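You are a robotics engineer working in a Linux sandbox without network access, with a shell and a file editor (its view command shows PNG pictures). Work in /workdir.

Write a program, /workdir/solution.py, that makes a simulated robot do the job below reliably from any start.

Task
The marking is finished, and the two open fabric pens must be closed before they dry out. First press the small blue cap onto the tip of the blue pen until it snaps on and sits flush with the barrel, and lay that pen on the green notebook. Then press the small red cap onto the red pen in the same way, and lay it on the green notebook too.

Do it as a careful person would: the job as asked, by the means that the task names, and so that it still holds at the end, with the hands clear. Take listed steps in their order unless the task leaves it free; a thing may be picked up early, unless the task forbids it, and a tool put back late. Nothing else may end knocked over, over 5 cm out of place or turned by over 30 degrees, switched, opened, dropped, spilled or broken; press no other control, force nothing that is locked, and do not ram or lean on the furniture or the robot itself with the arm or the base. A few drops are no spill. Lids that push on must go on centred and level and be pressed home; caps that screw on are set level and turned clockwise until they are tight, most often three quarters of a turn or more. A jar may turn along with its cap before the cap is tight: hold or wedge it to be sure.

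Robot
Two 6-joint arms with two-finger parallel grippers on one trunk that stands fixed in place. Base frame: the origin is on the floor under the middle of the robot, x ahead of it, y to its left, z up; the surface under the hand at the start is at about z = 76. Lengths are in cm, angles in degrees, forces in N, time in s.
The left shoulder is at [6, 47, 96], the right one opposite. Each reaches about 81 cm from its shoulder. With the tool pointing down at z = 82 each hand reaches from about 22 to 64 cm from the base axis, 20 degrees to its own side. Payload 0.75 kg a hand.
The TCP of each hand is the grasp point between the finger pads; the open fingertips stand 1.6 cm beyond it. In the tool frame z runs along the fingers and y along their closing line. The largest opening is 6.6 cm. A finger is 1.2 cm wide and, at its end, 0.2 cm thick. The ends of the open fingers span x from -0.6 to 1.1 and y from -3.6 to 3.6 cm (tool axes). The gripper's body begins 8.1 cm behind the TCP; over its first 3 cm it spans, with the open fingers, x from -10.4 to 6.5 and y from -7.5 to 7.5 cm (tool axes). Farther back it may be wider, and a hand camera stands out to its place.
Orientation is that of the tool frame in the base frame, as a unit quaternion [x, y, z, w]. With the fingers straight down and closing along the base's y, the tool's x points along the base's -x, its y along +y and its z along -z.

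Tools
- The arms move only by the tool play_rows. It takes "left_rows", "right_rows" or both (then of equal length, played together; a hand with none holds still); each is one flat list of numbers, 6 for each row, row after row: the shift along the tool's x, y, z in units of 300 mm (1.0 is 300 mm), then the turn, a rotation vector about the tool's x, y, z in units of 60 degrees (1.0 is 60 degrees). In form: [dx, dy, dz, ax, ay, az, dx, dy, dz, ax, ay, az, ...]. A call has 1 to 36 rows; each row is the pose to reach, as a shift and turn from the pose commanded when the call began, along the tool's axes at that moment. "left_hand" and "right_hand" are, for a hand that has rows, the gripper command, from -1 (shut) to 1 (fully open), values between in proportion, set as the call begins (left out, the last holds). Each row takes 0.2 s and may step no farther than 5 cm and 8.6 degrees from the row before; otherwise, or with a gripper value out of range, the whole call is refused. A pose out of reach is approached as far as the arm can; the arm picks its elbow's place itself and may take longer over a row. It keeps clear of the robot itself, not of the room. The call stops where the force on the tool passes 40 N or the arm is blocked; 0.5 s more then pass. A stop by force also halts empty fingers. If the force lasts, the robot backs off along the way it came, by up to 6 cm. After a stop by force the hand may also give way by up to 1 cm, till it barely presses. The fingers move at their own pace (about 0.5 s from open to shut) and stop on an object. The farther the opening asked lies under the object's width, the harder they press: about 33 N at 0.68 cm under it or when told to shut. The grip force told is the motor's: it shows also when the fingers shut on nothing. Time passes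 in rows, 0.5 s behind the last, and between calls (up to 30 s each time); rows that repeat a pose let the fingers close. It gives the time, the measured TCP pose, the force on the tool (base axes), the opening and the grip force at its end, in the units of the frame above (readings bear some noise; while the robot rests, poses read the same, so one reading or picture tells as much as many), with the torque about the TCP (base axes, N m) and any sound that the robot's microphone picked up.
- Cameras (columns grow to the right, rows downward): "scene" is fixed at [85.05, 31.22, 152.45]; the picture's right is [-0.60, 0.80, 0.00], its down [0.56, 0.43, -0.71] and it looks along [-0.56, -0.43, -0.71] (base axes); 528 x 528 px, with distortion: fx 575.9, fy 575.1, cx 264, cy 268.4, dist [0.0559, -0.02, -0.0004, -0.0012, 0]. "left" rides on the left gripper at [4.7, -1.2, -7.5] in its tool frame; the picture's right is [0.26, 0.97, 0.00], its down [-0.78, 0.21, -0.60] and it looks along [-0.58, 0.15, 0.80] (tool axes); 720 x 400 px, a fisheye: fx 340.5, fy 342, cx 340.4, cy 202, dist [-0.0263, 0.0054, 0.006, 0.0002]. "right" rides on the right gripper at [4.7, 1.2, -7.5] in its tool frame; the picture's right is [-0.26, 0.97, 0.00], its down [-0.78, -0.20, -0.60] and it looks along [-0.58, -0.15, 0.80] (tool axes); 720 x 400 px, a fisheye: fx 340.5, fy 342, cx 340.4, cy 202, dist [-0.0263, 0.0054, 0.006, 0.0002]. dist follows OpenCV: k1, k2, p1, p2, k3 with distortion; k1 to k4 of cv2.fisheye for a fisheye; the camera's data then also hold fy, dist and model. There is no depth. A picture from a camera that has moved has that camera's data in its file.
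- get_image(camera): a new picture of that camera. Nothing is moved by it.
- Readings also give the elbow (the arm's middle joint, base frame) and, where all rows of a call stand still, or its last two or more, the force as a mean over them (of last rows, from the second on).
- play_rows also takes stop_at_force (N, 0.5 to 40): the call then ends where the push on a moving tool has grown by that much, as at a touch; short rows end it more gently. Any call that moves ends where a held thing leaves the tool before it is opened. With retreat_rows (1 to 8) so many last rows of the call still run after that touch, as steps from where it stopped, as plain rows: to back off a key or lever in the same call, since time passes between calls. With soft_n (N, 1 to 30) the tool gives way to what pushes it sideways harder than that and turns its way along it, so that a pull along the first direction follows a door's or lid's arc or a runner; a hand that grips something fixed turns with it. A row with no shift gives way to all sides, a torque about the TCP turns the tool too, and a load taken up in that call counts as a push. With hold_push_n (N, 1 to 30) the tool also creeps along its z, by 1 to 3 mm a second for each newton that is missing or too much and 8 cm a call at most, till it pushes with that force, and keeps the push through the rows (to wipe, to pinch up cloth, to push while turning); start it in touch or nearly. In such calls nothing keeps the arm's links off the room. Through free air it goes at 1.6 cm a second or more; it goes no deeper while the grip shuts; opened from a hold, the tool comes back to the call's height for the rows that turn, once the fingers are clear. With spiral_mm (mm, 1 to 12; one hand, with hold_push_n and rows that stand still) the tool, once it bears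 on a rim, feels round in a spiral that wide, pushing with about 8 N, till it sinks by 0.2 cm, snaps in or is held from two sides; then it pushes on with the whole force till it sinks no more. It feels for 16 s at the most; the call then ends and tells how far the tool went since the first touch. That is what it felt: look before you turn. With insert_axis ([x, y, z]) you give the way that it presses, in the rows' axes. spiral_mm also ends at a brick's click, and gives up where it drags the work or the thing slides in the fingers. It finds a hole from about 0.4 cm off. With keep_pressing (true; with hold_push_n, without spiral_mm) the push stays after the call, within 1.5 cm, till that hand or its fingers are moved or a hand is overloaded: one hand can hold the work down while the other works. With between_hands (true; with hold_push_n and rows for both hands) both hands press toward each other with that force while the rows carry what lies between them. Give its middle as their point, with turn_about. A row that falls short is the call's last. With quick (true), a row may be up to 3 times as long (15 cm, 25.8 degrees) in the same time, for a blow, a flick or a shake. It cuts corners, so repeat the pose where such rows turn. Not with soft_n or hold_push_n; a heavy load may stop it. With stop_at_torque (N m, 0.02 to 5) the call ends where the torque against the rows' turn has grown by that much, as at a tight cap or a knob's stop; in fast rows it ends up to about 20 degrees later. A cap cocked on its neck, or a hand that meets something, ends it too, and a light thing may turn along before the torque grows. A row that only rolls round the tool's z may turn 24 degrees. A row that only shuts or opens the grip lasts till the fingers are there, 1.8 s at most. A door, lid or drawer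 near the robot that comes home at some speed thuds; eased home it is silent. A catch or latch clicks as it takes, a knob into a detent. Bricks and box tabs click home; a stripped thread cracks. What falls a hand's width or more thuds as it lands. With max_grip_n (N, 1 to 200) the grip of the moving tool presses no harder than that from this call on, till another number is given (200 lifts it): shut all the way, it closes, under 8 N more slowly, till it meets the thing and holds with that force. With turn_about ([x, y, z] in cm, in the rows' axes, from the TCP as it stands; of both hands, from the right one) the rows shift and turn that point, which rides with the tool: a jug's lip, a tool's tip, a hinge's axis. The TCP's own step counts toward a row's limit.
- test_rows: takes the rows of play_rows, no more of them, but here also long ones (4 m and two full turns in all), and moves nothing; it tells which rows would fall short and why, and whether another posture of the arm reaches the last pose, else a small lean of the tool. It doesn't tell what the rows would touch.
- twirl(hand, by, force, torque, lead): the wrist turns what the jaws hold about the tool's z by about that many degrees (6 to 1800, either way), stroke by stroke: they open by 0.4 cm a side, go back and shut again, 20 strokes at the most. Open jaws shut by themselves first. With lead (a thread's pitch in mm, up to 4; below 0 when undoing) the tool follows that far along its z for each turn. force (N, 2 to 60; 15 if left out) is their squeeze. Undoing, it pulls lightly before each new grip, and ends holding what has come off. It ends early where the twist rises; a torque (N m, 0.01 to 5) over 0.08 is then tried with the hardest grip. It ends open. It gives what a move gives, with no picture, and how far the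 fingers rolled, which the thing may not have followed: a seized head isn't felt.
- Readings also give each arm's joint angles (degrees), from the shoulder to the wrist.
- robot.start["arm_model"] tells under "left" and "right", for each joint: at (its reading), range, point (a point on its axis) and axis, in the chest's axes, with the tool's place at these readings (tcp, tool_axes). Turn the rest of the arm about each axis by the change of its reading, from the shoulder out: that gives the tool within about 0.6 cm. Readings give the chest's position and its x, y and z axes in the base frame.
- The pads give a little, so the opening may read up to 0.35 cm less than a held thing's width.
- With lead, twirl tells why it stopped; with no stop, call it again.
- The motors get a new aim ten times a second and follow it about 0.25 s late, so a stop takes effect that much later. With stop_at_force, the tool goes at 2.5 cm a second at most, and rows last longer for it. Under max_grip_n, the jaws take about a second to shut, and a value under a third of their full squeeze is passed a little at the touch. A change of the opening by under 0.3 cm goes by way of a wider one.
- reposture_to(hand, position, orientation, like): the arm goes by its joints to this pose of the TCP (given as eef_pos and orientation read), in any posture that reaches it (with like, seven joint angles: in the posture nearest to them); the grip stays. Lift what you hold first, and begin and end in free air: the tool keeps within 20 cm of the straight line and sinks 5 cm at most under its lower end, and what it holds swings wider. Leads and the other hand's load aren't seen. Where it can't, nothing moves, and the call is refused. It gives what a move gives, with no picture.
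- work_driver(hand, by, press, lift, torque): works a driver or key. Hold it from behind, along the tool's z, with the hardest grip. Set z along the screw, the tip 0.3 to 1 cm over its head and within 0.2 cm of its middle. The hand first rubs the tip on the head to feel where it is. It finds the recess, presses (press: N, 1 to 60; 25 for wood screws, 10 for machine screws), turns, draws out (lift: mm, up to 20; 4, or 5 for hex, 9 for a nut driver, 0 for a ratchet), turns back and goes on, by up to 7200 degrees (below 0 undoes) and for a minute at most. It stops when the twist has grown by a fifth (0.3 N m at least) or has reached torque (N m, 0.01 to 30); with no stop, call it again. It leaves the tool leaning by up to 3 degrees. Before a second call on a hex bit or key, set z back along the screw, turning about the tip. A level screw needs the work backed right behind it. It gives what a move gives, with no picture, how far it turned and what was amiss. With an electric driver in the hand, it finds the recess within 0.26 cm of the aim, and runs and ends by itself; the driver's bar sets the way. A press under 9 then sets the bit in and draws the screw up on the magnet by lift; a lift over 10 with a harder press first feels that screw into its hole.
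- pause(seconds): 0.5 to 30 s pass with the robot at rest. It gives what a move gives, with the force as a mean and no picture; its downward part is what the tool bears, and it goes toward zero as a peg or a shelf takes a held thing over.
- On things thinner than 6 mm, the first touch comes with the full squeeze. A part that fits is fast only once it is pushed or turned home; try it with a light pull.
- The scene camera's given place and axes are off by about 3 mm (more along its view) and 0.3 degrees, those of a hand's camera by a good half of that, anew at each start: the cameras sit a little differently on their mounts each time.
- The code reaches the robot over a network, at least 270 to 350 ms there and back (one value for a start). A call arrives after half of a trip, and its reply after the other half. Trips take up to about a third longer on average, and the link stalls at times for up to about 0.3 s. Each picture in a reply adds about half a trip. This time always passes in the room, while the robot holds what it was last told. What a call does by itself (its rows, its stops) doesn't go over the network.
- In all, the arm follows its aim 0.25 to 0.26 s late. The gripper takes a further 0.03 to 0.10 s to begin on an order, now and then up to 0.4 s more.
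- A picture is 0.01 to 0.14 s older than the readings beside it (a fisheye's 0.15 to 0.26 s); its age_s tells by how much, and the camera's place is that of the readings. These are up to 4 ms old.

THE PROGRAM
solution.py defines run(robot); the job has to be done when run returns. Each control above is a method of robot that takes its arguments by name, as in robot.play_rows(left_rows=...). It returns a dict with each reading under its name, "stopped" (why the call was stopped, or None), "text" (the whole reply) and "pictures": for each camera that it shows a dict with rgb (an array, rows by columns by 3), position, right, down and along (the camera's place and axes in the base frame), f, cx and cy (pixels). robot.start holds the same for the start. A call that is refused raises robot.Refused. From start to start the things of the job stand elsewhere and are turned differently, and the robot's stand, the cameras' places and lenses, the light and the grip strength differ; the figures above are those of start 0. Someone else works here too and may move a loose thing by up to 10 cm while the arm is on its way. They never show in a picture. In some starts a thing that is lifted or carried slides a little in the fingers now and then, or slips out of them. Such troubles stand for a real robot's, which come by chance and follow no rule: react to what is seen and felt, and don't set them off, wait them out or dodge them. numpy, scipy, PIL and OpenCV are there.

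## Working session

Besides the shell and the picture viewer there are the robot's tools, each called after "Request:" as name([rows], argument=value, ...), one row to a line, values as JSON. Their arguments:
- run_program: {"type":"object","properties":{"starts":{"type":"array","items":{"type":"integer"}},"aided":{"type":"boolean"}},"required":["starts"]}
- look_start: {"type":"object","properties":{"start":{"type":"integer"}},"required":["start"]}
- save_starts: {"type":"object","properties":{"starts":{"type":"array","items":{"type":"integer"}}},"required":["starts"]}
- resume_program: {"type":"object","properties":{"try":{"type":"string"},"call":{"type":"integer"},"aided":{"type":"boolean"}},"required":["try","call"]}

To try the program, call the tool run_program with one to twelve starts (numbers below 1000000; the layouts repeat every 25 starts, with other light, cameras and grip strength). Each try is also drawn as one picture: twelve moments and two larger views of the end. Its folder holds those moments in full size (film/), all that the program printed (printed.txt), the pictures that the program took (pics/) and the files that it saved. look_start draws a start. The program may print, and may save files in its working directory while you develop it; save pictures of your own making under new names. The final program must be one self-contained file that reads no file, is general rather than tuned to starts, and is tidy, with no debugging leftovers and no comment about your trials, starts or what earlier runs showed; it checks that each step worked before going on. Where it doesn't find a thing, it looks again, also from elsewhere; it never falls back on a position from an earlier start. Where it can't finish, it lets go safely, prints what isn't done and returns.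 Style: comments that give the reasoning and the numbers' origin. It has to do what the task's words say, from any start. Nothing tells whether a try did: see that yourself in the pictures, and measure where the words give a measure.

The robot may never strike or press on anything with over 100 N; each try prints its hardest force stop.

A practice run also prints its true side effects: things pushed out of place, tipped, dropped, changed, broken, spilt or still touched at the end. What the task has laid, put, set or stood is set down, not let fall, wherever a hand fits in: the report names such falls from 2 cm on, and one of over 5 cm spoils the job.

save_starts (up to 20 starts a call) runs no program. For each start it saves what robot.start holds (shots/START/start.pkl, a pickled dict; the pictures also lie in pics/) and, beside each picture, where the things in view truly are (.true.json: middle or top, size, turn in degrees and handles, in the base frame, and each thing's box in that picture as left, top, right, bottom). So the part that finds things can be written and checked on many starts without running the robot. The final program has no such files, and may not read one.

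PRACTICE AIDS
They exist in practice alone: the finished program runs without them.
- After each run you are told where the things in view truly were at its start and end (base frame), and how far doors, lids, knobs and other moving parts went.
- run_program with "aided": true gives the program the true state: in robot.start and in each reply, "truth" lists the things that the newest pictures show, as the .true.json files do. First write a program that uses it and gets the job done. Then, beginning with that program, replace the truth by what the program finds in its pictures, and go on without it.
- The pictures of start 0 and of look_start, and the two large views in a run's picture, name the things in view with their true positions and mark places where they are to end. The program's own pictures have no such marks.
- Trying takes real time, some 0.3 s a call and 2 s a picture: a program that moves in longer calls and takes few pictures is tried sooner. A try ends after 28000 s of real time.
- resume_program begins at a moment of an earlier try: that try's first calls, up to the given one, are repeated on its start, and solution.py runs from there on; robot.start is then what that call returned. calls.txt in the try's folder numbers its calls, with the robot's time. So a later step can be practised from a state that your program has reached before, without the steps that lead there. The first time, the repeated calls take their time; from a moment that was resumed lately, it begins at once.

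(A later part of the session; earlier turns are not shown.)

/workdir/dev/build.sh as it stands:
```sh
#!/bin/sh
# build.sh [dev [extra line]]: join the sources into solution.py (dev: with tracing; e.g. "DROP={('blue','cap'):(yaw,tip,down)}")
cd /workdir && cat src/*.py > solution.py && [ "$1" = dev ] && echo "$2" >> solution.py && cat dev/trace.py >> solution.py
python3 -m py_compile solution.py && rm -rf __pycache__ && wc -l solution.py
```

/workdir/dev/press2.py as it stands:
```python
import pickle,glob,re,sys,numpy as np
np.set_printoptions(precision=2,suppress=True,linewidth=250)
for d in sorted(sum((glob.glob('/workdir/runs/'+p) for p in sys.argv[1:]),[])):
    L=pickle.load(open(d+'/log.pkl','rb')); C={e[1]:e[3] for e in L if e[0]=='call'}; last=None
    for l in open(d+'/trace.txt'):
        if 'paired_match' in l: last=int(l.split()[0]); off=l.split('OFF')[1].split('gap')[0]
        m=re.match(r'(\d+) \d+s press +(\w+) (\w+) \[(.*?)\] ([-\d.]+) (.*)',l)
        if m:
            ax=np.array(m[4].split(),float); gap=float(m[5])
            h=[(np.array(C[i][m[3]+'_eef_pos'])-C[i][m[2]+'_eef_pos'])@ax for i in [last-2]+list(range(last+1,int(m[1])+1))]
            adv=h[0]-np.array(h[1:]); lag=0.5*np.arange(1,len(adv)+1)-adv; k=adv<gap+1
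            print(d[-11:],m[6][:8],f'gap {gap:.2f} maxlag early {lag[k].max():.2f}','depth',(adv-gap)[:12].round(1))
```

Request:
run_program(starts=[95,90,82,96,97,98,100,101,102,103,104,106])

```text
start 95: the program ran to its end; ended at 357 s after 210 calls; force stops 0; side effects: none; picture: runs/032_start95/film.png
truly, at the start (base frame, cm): blue fabric pen middle [41.3, 13.7, 76.5], turned -3.0 degrees; notebook middle [40.5, -20.4, 76.6], turned -178.0 degrees; red fabric pen middle [33.3, 13.7, 76.5], turned -3.0 degrees; pen cap middle [31.0, -7.0, 77.7], turned -90.0 degrees; pen cap middle [37.0, -7.0, 77.7], turned -90.0 degrees; pattern weight middle [59.0, 23.5, 77.5], turned -90.0 degrees; pocket welt piece middle [67.0, -12.0, 76.1], its own corners [[58.0, -7.0, 76.0], [58.0, -17.0, 76.0], [76.0, -17.0, 76.1], [76.0, -7.0, 76.0]], 100% lying open; pattern weight middle [66.5, 23.7, 77.5], turned -70.0 degrees
truly, at the end (base frame, cm): blue fabric pen middle [42.3, -21.2, 77.9], turned 16.0 degrees; notebook middle [40.5, -20.4, 76.6], turned -178.0 degrees; red fabric pen middle [38.2, -21.4, 77.9], turned 15.0 degrees; pen cap middle [36.6, -15.9, 78.0], turned 10.0 degrees; pen cap middle [40.6, -15.6, 77.9], turned 16.0 degrees; pattern weight middle [59.0, 23.5, 77.5], turned -90.0 degrees; pattern weight middle [66.5, 23.7, 77.5], turned -70.0 degrees
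5 Trying again: the blue pen is not before the left hand.
208 Both pens are capped and lie on the notebook.

start 90: the program ran to its end; ended at 287 s after 182 calls; force stops 0; side effects: none; picture: runs/032_start90/film.png
truly, at the start (base frame, cm): blue fabric pen middle [46.3, 8.7, 76.5], turned -3.0 degrees; notebook middle [55.3, -20.8, 76.7], turned -83.0 degrees; red fabric pen middle [38.3, 8.7, 76.5], turned -3.0 degrees; pen cap middle [36.0, -12.0, 77.7], turned -90.0 degrees; pen cap middle [42.0, -12.0, 77.7], turned -90.0 degrees; pattern weight middle [64.0, 18.5, 77.5], turned -90.0 degrees
truly, at the end (base frame, cm): blue fabric pen middle [54.8, -23.8, 77.9], turned -63.0 degrees; notebook middle [55.3, -20.8, 76.7], turned -83.0 degrees; red fabric pen middle [54.4, -19.9, 77.9], turned -65.0 degrees; pen cap middle [59.9, -21.2, 78.0], turned -64.0 degrees; pen cap middle [59.6, -17.3, 78.0], turned -65.0 degrees; pattern weight middle [64.0, 18.5, 77.5], turned -90.0 degrees
180 Both pens are capped and lie on the notebook.

start 82: the program ran to its end; ended at 298 s after 184 calls; force stops 0; side effects: none; picture: runs/032_start82/film.png
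truly, at the start (base frame, cm): blue fabric pen middle [41.3, 13.7, 76.5], turned -3.0 degrees; notebook middle [49.0, -4.9, 76.6], turned 180.0 degrees; red fabric pen middle [33.3, 13.7, 76.5], turned -3.0 degrees; pen cap middle [31.0, -7.0, 77.7], turned -90.0 degrees; pen cap middle [37.0, -7.0, 77.7], turned -90.0 degrees; pattern weight middle [59.0, 23.5, 77.5], turned -90.0 degrees; pattern weight middle [66.5, 23.7, 77.5], turned -70.0 degrees
truly, at the end (base frame, cm): blue fabric pen middle [51.2, -5.1, 77.9], turned -13.0 degrees; notebook middle [49.0, -4.9, 76.6], turned 180.0 degrees; red fabric pen middle [47.2, -5.1, 77.9], turned -13.0 degrees; pattern weight middle [59.0, 23.5, 77.5], turned -90.0 degrees; pen cap middle [48.5, 0.5, 77.9], turned -14.0 degrees; pen cap middle [52.5, 0.5, 77.9], turned -13.0 degrees; pattern weight middle [66.5, 23.7, 77.5], turned -70.0 degrees
182 Both pens are capped and lie on the notebook.

start 96: the program ran to its end; ended at 328 s after 199 calls; force stops 0; side effects: none; picture: runs/032_start96/film.png
truly, at the start (base frame, cm): blue fabric pen middle [41.3, 8.7, 76.5], turned -3.0 degrees; notebook middle [51.4, -20.8, 76.7], turned 99.0 degrees; red fabric pen middle [33.3, 8.7, 76.5], turned -3.0 degrees; pen cap middle [37.0, -12.0, 77.7], turned -90.0 degrees; pen cap middle [31.0, -12.0, 77.7], turned -90.0 degrees; pattern weight middle [59.0, 18.5, 77.5], turned -90.0 degrees; pocket welt piece middle [67.0, -17.0, 76.1], its own corners [[58.0, -12.0, 76.0], [58.0, -22.0, 76.0], [76.0, -22.0, 76.1], [76.0, -12.0, 76.0]], 100% lying open; pattern weight middle [66.5, 18.7, 77.5], turned -70.0 degrees
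truly, at the end (base frame, cm): blue fabric pen middle [50.8, -21.8, 77.9], turned -69.0 degrees; notebook middle [51.4, -20.8, 76.7], turned 99.0 degrees; red fabric pen middle [50.2, -17.3, 77.9], turned -67.0 degrees; pen cap middle [56.2, -19.6, 78.0], turned -68.0 degrees; pen cap middle [55.6, -15.0, 78.0], turned -68.0 degrees; pattern weight middle [59.0, 18.5, 77.5], turned -90.0 degrees; pattern weight middle [66.5, 18.7, 77.5], turned -70.0 degrees; pocket welt piece middle [67.0, -17.0, 76.1], its own corners [[58.0, -12.0, 76.0], [58.0, -22.0, 76.0], [76.0, -22.0, 76.1], [76.0, -12.0, 76.0]], 100% lying open
99 Trying again: the red pen is not before the left hand.
197 Both pens are capped and lie on the notebook.

start 97: the program ran to its end; ended at 314 s after 189 calls; force stops 0; side effects: none; picture: runs/032_start97/film.png
truly, at the start (base frame, cm): blue fabric pen middle [41.3, 3.7, 76.5], turned -3.0 degrees; notebook middle [51.6, -24.2, 76.7], turned 76.0 degrees; red fabric pen middle [33.3, 3.7, 76.5], turned -3.0 degrees; pen cap middle [37.0, -17.0, 77.7], turned -90.0 degrees; pen cap middle [31.0, -17.0, 77.7], turned -90.0 degrees; pocket welt piece middle [67.0, -22.0, 76.1], its own corners [[58.0, -17.0, 76.0], [58.0, -27.0, 76.0], [76.0, -27.0, 76.1], [76.0, -17.0, 76.0]], 100% lying open; pattern weight middle [59.0, 13.5, 77.5], turned -90.0 degrees
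truly, at the end (base frame, cm): blue fabric pen middle [51.5, -21.2, 77.9], turned -120.0 degrees; notebook middle [51.6, -24.2, 76.7], turned 76.0 degrees; red fabric pen middle [50.6, -25.0, 77.9], turned -120.0 degrees; pen cap middle [55.6, -27.8, 78.0], turned -120.0 degrees; pen cap middle [56.5, -24.0, 78.0], turned -120.0 degrees; pattern weight middle [59.0, 13.5, 77.5], turned -90.0 degrees; pocket welt piece middle [67.0, -22.0, 76.1], its own corners [[58.0, -17.0, 76.0], [58.0, -27.0, 76.0], [76.0, -27.0, 76.1], [76.0, -17.0, 76.0]], 100% lying open
187 Both pens are capped and lie on the notebook.

start 98: the program ran to its end; ended at 320 s after 192 calls; force stops 0; side effects: none; picture: runs/032_start98/film.png
truly, at the start (base frame, cm): blue fabric pen middle [41.3, 18.7, 76.5], turned -3.0 degrees; notebook middle [48.0, -4.9, 76.6], turned -3.0 degrees; red fabric pen middle [33.3, 18.7, 76.5], turned -3.0 degrees; pen cap middle [37.0, -2.0, 77.7], turned -90.0 degrees; pen cap middle [31.0, -2.0, 77.7], turned -90.0 degrees; pocket welt piece middle [67.0, -7.0, 76.1], its own corners [[58.0, -2.0, 76.0], [58.0, -12.0, 76.0], [76.0, -12.0, 76.1], [76.0, -2.0, 76.0]], 100% lying open; pattern weight middle [59.0, 28.5, 77.5], turned -90.0 degrees
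truly, at the end (base frame, cm): blue fabric pen middle [45.7, -5.5, 77.9], turned 14.0 degrees; notebook middle [47.7, -4.9, 76.6], turned -4.0 degrees; red fabric pen middle [50.8, -5.4, 77.9], turned -1.0 degrees; pen cap middle [44.3, 0.2, 77.9], turned 14.0 degrees; pen cap middle [50.9, 0.4, 77.9], turned -2.0 degrees; pattern weight middle [66.5, 28.7, 77.5], turned -70.0 degrees
190 Both pens are capped and lie on the notebook.

start 100: the program ran to its end; ended at 306 s after 190 calls; force stops 0; side effects: none; picture: runs/032_start100/film.png
truly, at the start (base frame, cm): blue fabric pen middle [41.3, 13.7, 76.5], turned -3.0 degrees; notebook middle [51.8, -14.4, 76.7], turned 76.0 degrees; red fabric pen middle [33.3, 13.7, 76.5], turned -3.0 degrees; pen cap middle [37.0, -7.0, 77.7], turned -90.0 degrees; pen cap middle [31.0, -7.0, 77.7], turned -90.0 degrees; pattern weight middle [59.0, 23.5, 77.5], turned -90.0 degrees; pattern weight middle [66.5, 23.7, 77.5], turned -70.0 degrees; pocket welt piece middle [67.0, -12.0, 76.1], its own corners [[58.0, -7.0, 76.0], [58.0, -16.9, 76.0], [75.9, -17.1, 76.1], [76.0, -7.1, 76.0]], 100% lying open; pattern weight middle [74.0, 23.3, 77.5], turned -50.0 degrees
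truly, at the end (base frame, cm): blue fabric pen middle [51.1, -17.1, 77.9], turned -125.0 degrees; notebook middle [51.8, -14.4, 76.7], turned 76.0 degrees; red fabric pen middle [52.0, -13.4, 77.9], turned -125.0 degrees; pen cap middle [55.9, -20.3, 78.0], turned -125.0 degrees; pen cap middle [56.7, -16.7, 78.0], turned -125.0 degrees; pattern weight middle [59.0, 23.5, 77.5], turned -90.0 degrees; pattern weight middle [66.5, 23.7, 77.5], turned -70.0 degrees
188 Both pens are capped and lie on the notebook.

start 101: the program ran to its end; ended at 310 s after 190 calls; force stops 0; side effects: none; picture: runs/032_start101/film.png
truly, at the start (base frame, cm): blue fabric pen middle [41.3, 18.7, 76.5], turned -3.0 degrees; notebook middle [48.3, -4.6, 76.6], turned 173.0 degrees; red fabric pen middle [33.3, 18.7, 76.5], turned -3.0 degrees; pen cap middle [37.0, -2.0, 77.7], turned -90.0 degrees; pen cap middle [31.0, -2.0, 77.7], turned -90.0 degrees; pattern weight middle [59.0, 28.5, 77.5], turned -90.0 degrees; pattern weight middle [66.5, 28.7, 77.5], turned -70.0 degrees; pocket welt piece middle [67.0, -7.0, 76.1], its own corners [[58.0, -2.0, 76.0], [58.0, -12.0, 76.0], [76.0, -12.0, 76.1], [76.0, -2.0, 76.0]], 100% lying open; pattern weight middle [74.0, 28.3, 77.5], turned -50.0 degrees
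truly, at the end (base frame, cm): blue fabric pen middle [50.8, -4.0, 77.9], turned -22.0 degrees; notebook middle [48.6, -4.7, 76.6], turned 173.0 degrees; red fabric pen middle [46.5, -3.4, 77.9], turned -22.0 degrees; pattern weight middle [59.0, 28.5, 77.5], turned -90.0 degrees; pen cap middle [48.6, 2.0, 77.9], turned -24.0 degrees; pen cap middle [53.0, 1.4, 78.0], turned -23.0 degrees; pattern weight middle [66.5, 28.7, 77.5], turned -70.0 degrees
124    !! 124 ["left hand out of reach, approached as far as the arm can: row 16 (row 16: the arm can't take that pose from this posture; short by 1.4 cm and 6.0 degrees)"]
188 Both pens are capped and lie on the notebook.

start 102: the program ran to its end; ended at 403 s after 232 calls; force stops 0; side effects: none; picture: runs/032_start102/film.png
truly, at the start (base frame, cm): blue fabric pen middle [41.3, 13.7, 76.5], turned -3.0 degrees; notebook middle [52.5, -16.3, 76.7], turned 87.0 degrees; red fabric pen middle [33.3, 13.7, 76.5], turned -3.0 degrees; pen cap middle [37.0, -7.0, 77.7], turned -90.0 degrees; pen cap middle [31.0, -7.0, 77.7], turned -90.0 degrees; pattern weight middle [59.0, 23.5, 77.5], turned -90.0 degrees; pattern weight middle [66.5, 23.7, 77.5], turned -70.0 degrees; pocket welt piece middle [67.0, -12.0, 76.1], its own corners [[58.0, -7.0, 76.0], [58.0, -17.0, 76.0], [76.0, -17.0, 76.1], [76.0, -7.0, 76.0]], 100% lying open; pattern weight middle [74.0, 23.3, 77.5], turned -50.0 degrees
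truly, at the end (base frame, cm): blue fabric pen middle [51.9, -13.6, 77.9], turned -108.0 degrees; notebook middle [52.5, -16.3, 76.7], turned 87.0 degrees; red fabric pen middle [52.0, -17.7, 77.9], turned -106.0 degrees; pen cap middle [57.6, -19.3, 78.0], turned -106.0 degrees; pen cap middle [57.4, -15.4, 78.0], turned -108.0 degrees; pattern weight middle [59.0, 23.5, 77.5], turned -90.0 degrees; pattern weight middle [66.5, 23.7, 77.5], turned -70.0 degrees
230 Both pens are capped and lie on the notebook.

start 103: the program ran to its end; ended at 343 s after 208 calls; force stops 0; side effects: none; picture: runs/032_start103/film.png
truly, at the start (base frame, cm): blue fabric pen middle [41.3, 8.7, 76.5], turned -3.0 degrees; notebook middle [53.4, -20.6, 76.7], turned -74.0 degrees; red fabric pen middle [33.3, 8.7, 76.5], turned -3.0 degrees; pen cap middle [37.0, -12.0, 77.7], turned -90.0 degrees; pen cap middle [31.0, -12.0, 77.7], turned -90.0 degrees; pocket welt piece middle [67.0, -17.0, 76.1], its own corners [[58.0, -12.0, 76.0], [58.0, -22.0, 76.0], [76.0, -22.0, 76.1], [76.0, -12.0, 76.0]], 100% lying open; pattern weight middle [59.0, 18.5, 77.5], turned -90.0 degrees; pattern weight middle [66.5, 18.7, 77.5], turned -70.0 degrees
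truly, at the end (base frame, cm): blue fabric pen middle [53.3, -23.1, 77.9], turned -54.0 degrees; notebook middle [53.4, -20.6, 76.7], turned -74.0 degrees; red fabric pen middle [51.9, -18.9, 77.9], turned -54.0 degrees; pen cap middle [57.9, -19.7, 78.0], turned -54.0 degrees; pen cap middle [56.5, -15.4, 78.0], turned -54.0 degrees; pattern weight middle [59.0, 18.5, 77.5], turned -90.0 degrees; pattern weight middle [66.5, 18.7, 77.5], turned -70.0 degrees; pocket welt piece middle [67.0, -17.0, 76.1], its own corners [[58.0, -12.0, 76.0], [58.0, -22.0, 76.0], [76.0, -22.0, 76.1], [76.0, -12.0, 76.0]], 100% lying open
206 Both pens are capped and lie on the notebook.

start 104: the program ran to its end; ended at 315 s after 184 calls; force stops 0; side effects: none; picture: runs/032_start104/film.png
truly, at the start (base frame, cm): blue fabric pen middle [41.3, 13.7, 76.5], turned -3.0 degrees; notebook middle [47.4, -10.8, 76.6], turned -180.0 degrees; red fabric pen middle [33.3, 13.7, 76.5], turned -3.0 degrees; pen cap middle [37.0, -7.0, 77.7], turned -90.0 degrees; pen cap middle [31.0, -7.0, 77.7], turned -90.0 degrees; pattern weight middle [59.0, 23.5, 77.5], turned -90.0 degrees; pattern weight middle [66.5, 23.7, 77.5], turned -70.0 degrees; pocket welt piece middle [67.0, -12.0, 76.1], its own corners [[58.0, -7.0, 76.0], [58.0, -17.0, 76.0], [76.0, -17.0, 76.1], [76.0, -7.0, 76.0]], 100% lying open; pattern weight middle [74.0, 23.3, 77.5], turned -50.0 degrees
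truly, at the end (base frame, cm): blue fabric pen middle [50.4, -10.8, 77.9], turned 10.0 degrees; notebook middle [47.4, -10.8, 76.6], turned -180.0 degrees; red fabric pen middle [46.3, -10.8, 77.9], turned 10.0 degrees; pen cap middle [45.3, -5.1, 77.9], turned 9.0 degrees; pen cap middle [49.3, -5.1, 77.9], turned 10.0 degrees; pattern weight middle [66.5, 23.7, 77.5], turned -70.0 degrees
182 Both pens are capped and lie on the notebook.

start 106: the program ran to its end; ended at 311 s after 190 calls; force stops 0; side effects: none; picture: runs/032_start106/film.png
truly, at the start (base frame, cm): blue fabric pen middle [41.3, 8.7, 76.5], turned -3.0 degrees; notebook middle [53.5, -19.6, 76.7], turned -101.0 degrees; red fabric pen middle [33.3, 8.7, 76.5], turned -3.0 degrees; pen cap middle [37.0, -12.0, 77.7], turned -90.0 degrees; pen cap middle [31.0, -12.0, 77.7], turned -90.0 degrees; pattern weight middle [59.0, 18.5, 77.5], turned -90.0 degrees; pocket welt piece middle [67.0, -17.0, 76.1], its own corners [[58.0, -12.0, 76.0], [58.0, -22.0, 76.0], [76.0, -22.0, 76.1], [76.0, -12.0, 76.0]], 100% lying open; pattern weight middle [66.5, 18.7, 77.5], turned -70.0 degrees
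truly, at the end (base frame, cm): blue fabric pen middle [53.6, -18.2, 77.9], turned -122.0 degrees; notebook middle [53.5, -19.6, 76.7], turned -101.0 degrees; red fabric pen middle [53.0, -21.9, 77.9], turned -120.0 degrees; pen cap middle [58.0, -24.8, 78.0], turned -120.0 degrees; pen cap middle [58.7, -21.0, 78.0], turned -121.0 degrees; pattern weight middle [59.0, 18.5, 77.5], turned -90.0 degrees; pattern weight middle [66.5, 18.7, 77.5], turned -70.0 degrees; pocket welt piece middle [67.0, -17.0, 76.1], its own corners [[58.0, -12.0, 76.0], [58.0, -22.0, 76.0], [76.0, -22.0, 76.1], [76.0, -12.0, 76.0]], 100% lying open
188 Both pens are capped and lie on the notebook.
```

```bash
cd /workdir && python3 dev/press2.py '032*' | sort -k8 -n -r | head -5; dev/build.sh dev "DROP={('blue','cap'):(80,30,2),('red','cap'):(-100,30,2)}"
```

```text
032_start90 -> True  gap 1.11 maxlag early 1.59 depth [-0.6 -0.2  0.2  0.6  0.8  0.8  0.8  2.   2.1  2.1  2.4  2.3]
32_start104 -> True  gap 0.46 maxlag early 1.11 depth [0.  0.4 0.8 0.9 0.9 1.7 2.2 2.2 2.2 2.4 2.4 2.4]
32_start100 -> True  gap 1.33 maxlag early 0.80 depth [-0.8 -0.3  0.2  0.6  0.9  0.9  1.6  2.1  2.1  2.2  2.3  2.3]
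32_start102 -> True  gap 0.93 maxlag early 0.74 depth [-0.5 -0.1  0.4  0.8  0.8  1.7  2.1  2.1  2.1  2.1  2.3  2.3]
032_start98 -> True  gap 1.29 maxlag early 0.57 depth [-0.8 -0.3  0.1  0.6  0.6  1.2  1.6  1.8  1.9  2.   2.1  2.2]
1469 solution.py
```

Request:
run_program(starts=[35,36,37,38,39,1], aided=true)

```text
start 35: the program ran to its end; ended at 574 s after 324 calls; force stops 0; side effects: none; picture: runs/033_start35/film.png
truly, at the start (base frame, cm): blue fabric pen middle [46.3, 8.7, 76.5], turned -3.0 degrees; notebook middle [55.6, -20.6, 76.7], turned 98.0 degrees; red fabric pen middle [38.3, 8.7, 76.5], turned -3.0 degrees; pen cap middle [36.0, -12.0, 77.7], turned -90.0 degrees; pen cap middle [42.0, -12.0, 77.7], turned -90.0 degrees; pattern weight middle [64.0, 18.5, 77.5], turned -90.0 degrees; pocket welt piece middle [72.0, -17.0, 76.1], its own corners [[63.0, -12.0, 76.0], [63.0, -22.0, 76.0], [81.0, -22.0, 76.1], [81.0, -12.0, 76.0]], 100% lying open; pattern weight middle [71.5, 18.7, 77.5], turned -70.0 degrees
truly, at the end (base frame, cm): blue fabric pen middle [55.1, -22.0, 77.9], turned -69.0 degrees; notebook middle [55.6, -20.6, 76.7], turned 98.0 degrees; red fabric pen middle [54.5, -18.2, 77.9], turned -69.0 degrees; pen cap middle [60.5, -19.8, 78.0], turned 110.0 degrees; pen cap middle [59.9, -16.0, 78.0], turned 108.0 degrees; pattern weight middle [64.0, 18.5, 77.5], turned -90.0 degrees
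28 Trying again: the right hand has lost what it held.
72 Trying again: the cap would not line up with the pen.
172 Trying again: the right hand has lost what it held.
211 Trying again: the nib has not gone into the cap.
322 Both pens are capped and lie on the notebook.

start 36: the program ran to its end; ended at 1474 s after 857 calls; force stops 0; side effects: red pen/cap tipped; picture: runs/033_start36/film.png
truly, at the start (base frame, cm): blue fabric pen middle [46.3, 18.7, 76.5], turned -3.0 degrees; notebook middle [43.8, -18.8, 76.6], turned 21.0 degrees; red fabric pen middle [38.3, 18.7, 76.5], turned -3.0 degrees; pen cap middle [36.0, -2.0, 77.7], turned -90.0 degrees; pen cap middle [42.0, -2.0, 77.7], turned -90.0 degrees; pattern weight middle [64.0, 28.5, 77.5], turned -90.0 degrees; pattern weight middle [71.5, 28.7, 77.5], turned -70.0 degrees
truly, at the end (base frame, cm): blue fabric pen middle [46.6, -17.8, 77.9], turned 39.0 degrees; notebook middle [43.8, -17.9, 76.6], turned 20.0 degrees; red fabric pen middle [47.3, 17.7, 76.5], turned 1.0 degrees; pen cap middle [43.0, -13.3, 77.9], turned -139.0 degrees; pen cap middle [39.0, 0.3, 77.7], turned -69.0 degrees; pattern weight middle [64.0, 28.5, 77.5], turned -90.0 degrees
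29 Trying again: the right hand has lost what it held.
72 Trying again: the nib has not gone into the cap.
98 Trying again: the right hand missed the cap.
102 Trying again: the blue cap is not where it was seen.
157 Trying again: the nib has not gone into the cap.
213 Trying again: the right hand missed the cap.
331 Trying again: the right hand has lost what it held.
366 Trying again: the nib has not gone into the cap.
393 Trying again: the nib has not gone into the cap.
474 Trying again: the nib has not gone into the cap.
509 Trying again: the nib has not gone into the cap.
589 Trying again: the nib has not gone into the cap.
637 Trying again: the nib has not gone into the cap.
714 Trying again: the nib has not gone into the cap.
736 Trying again: the nib has not gone into the cap.
822 Giving up: the nib has not gone into the cap. Not done: cap the red pen; lay the red pen on the notebook; see that the blue pen still lies there.

start 37: the program ran to its end; ended at 556 s after 309 calls; force stops 0; side effects: none; picture: runs/033_start37/film.png
truly, at the start (base frame, cm): blue fabric pen middle [41.3, 8.7, 76.5], turned -3.0 degrees; notebook middle [50.1, -18.0, 76.6], turned 0.0 degrees; red fabric pen middle [33.3, 8.7, 76.5], turned -3.0 degrees; pen cap middle [37.0, -12.0, 77.7], turned -90.0 degrees; pen cap middle [31.0, -12.0, 77.7], turned -90.0 degrees; pattern weight middle [59.0, 18.5, 77.5], turned -90.0 degrees; pocket welt piece middle [67.0, -17.0, 76.1], its own corners [[58.0, -12.0, 76.0], [58.0, -22.0, 76.0], [76.0, -22.0, 76.1], [76.0, -12.0, 76.0]], 100% lying open; pattern weight middle [66.5, 18.7, 77.5], turned -70.0 degrees
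truly, at the end (base frame, cm): blue fabric pen middle [52.5, -18.7, 77.9], turned 16.0 degrees; notebook middle [50.1, -18.0, 76.6], turned 0.0 degrees; red fabric pen middle [48.1, -18.8, 77.9], turned -2.0 degrees; pen cap middle [46.2, -13.3, 77.9], turned -162.0 degrees; pen cap middle [51.0, -13.2, 77.9], turned -164.0 degrees; pattern weight middle [59.0, 18.5, 77.5], turned -90.0 degrees; pattern weight middle [66.5, 18.7, 77.5], turned -70.0 degrees; pocket welt piece middle [67.0, -17.0, 76.1], its own corners [[58.0, -12.0, 76.0], [58.0, -22.0, 76.0], [76.0, -22.0, 76.1], [76.0, -12.0, 76.0]], 100% lying open
30 Trying again: the right hand has lost what it held.
153 Trying again: the right hand has lost what it held.
198 Trying again: the nib has not gone into the cap.
307 Both pens are capped and lie on the notebook.

start 38: the program ran to its end; ended at 669 s after 381 calls; force stops 0; side effects: none; picture: runs/033_start38/film.png
truly, at the start (base frame, cm): blue fabric pen middle [41.3, 3.7, 76.5], turned -3.0 degrees; notebook middle [48.5, -19.1, 76.6], turned 4.0 degrees; red fabric pen middle [33.3, 3.7, 76.5], turned -3.0 degrees; pen cap middle [37.0, -17.0, 77.7], turned -90.0 degrees; pen cap middle [31.0, -17.0, 77.7], turned -90.0 degrees; pocket welt piece middle [67.0, -22.0, 76.1], its own corners [[58.0, -17.0, 76.0], [58.0, -27.0, 76.0], [76.0, -27.0, 76.1], [76.0, -17.0, 76.0]], 100% lying open; pattern weight middle [59.0, 13.5, 77.5], turned -90.0 degrees; pattern weight middle [66.5, 13.7, 77.5], turned -70.0 degrees
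truly, at the end (base frame, cm): blue fabric pen middle [51.1, -19.0, 77.9], turned 19.0 degrees; notebook middle [48.5, -19.1, 76.6], turned 4.0 degrees; red fabric pen middle [47.1, -19.2, 77.9], turned 19.0 degrees; pen cap middle [45.1, -13.8, 77.9], turned -160.0 degrees; pen cap middle [49.1, -13.6, 77.9], turned -158.0 degrees; pattern weight middle [59.0, 13.5, 77.5], turned -90.0 degrees; pocket welt piece middle [67.0, -22.0, 76.1], its own corners [[58.0, -17.0, 76.0], [58.0, -27.0, 76.0], [76.0, -27.0, 76.1], [76.0, -17.0, 76.0]], 100% lying open
31 Trying again: the right hand has lost what it held.
81 Trying again: the nib has not gone into the cap.
214 Trying again: the right hand has lost what it held.
260 Trying again: the nib has not gone into the cap.
379 Both pens are capped and lie on the notebook.

start 39: the program ran to its end; ended at 1363 s after 744 calls; force stops 0; side effects: none; picture: runs/033_start39/film.png
truly, at the start (base frame, cm): blue fabric pen middle [41.3, 13.7, 76.5], turned -3.0 degrees; notebook middle [50.1, -14.4, 76.7], turned 94.0 degrees; red fabric pen middle [33.3, 13.7, 76.5], turned -3.0 degrees; pen cap middle [31.0, -7.0, 77.7], turned -90.0 degrees; pen cap middle [37.0, -7.0, 77.7], turned -90.0 degrees; pattern weight middle [59.0, 23.5, 77.5], turned -90.0 degrees
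truly, at the end (base frame, cm): blue fabric pen middle [51.5, -17.9, 77.9], turned -66.0 degrees; notebook middle [51.0, -15.9, 76.7], turned 101.0 degrees; red fabric pen middle [50.8, -13.5, 77.9], turned -67.0 degrees; pen cap middle [56.8, -15.6, 78.0], turned 114.0 degrees; pattern weight middle [59.0, 23.5, 77.5], turned -90.0 degrees; pen cap middle [56.1, -11.3, 78.0], turned 112.0 degrees; pattern weight middle [66.5, 23.7, 77.5], turned -70.0 degrees
29 Trying again: the right hand has lost what it held.
73 Trying again: the cap would not line up with the pen.
106 Trying again: the nib has not gone into the cap.
169 Trying again: the nib has not gone into the cap.
261 Trying again: the nib has not gone into the cap.
322 Trying again: the nib has not gone into the cap.
430 Trying again: the cap would not line up with the pen.
503 Trying again: the nib has not gone into the cap.
643 Trying again: the right hand has lost what it held.
742 Both pens are capped and lie on the notebook.

start 1: the program ran to its end; ended at 472 s after 264 calls; force stops 0; side effects: none; picture: runs/033_start1/film.png
truly, at the start (base frame, cm): blue fabric pen middle [41.3, 18.7, 76.5], turned -3.0 degrees; notebook middle [48.3, -4.6, 76.6], turned 173.0 degrees; red fabric pen middle [33.3, 18.7, 76.5], turned -3.0 degrees; pen cap middle [37.0, -2.0, 77.7], turned -90.0 degrees; pen cap middle [31.0, -2.0, 77.7], turned -90.0 degrees; pattern weight middle [59.0, 28.5, 77.5], turned -90.0 degrees; pattern weight middle [66.5, 28.7, 77.5], turned -70.0 degrees; pocket welt piece middle [67.0, -7.0, 76.1], its own corners [[58.0, -2.0, 76.0], [58.0, -12.0, 76.0], [76.0, -12.0, 76.1], [76.0, -2.0, 76.0]], 100% lying open; pattern weight middle [74.0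, 28.3, 77.5], turned -50.0 degrees
truly, at the end (base frame, cm): blue fabric pen middle [45.8, -4.1, 77.9], turned 8.0 degrees; notebook middle [48.3, -4.6, 76.6], turned 173.0 degrees; red fabric pen middle [51.5, -4.9, 77.9], turned -8.0 degrees; pattern weight middle [59.0, 28.5, 77.5], turned -90.0 degrees; pen cap middle [44.9, 1.6, 77.9], turned -172.0 degrees; pen cap middle [52.2, 0.8, 77.9], turned 173.0 degrees; pattern weight middle [66.5, 28.7, 77.5], turned -70.0 degrees
29 Trying again: the right hand has lost what it held.
151 Trying again: the right hand has lost what it held.
159 Trying again: the red cap does not lie as it did.
262 Both pens are capped and lie on the notebook.
```

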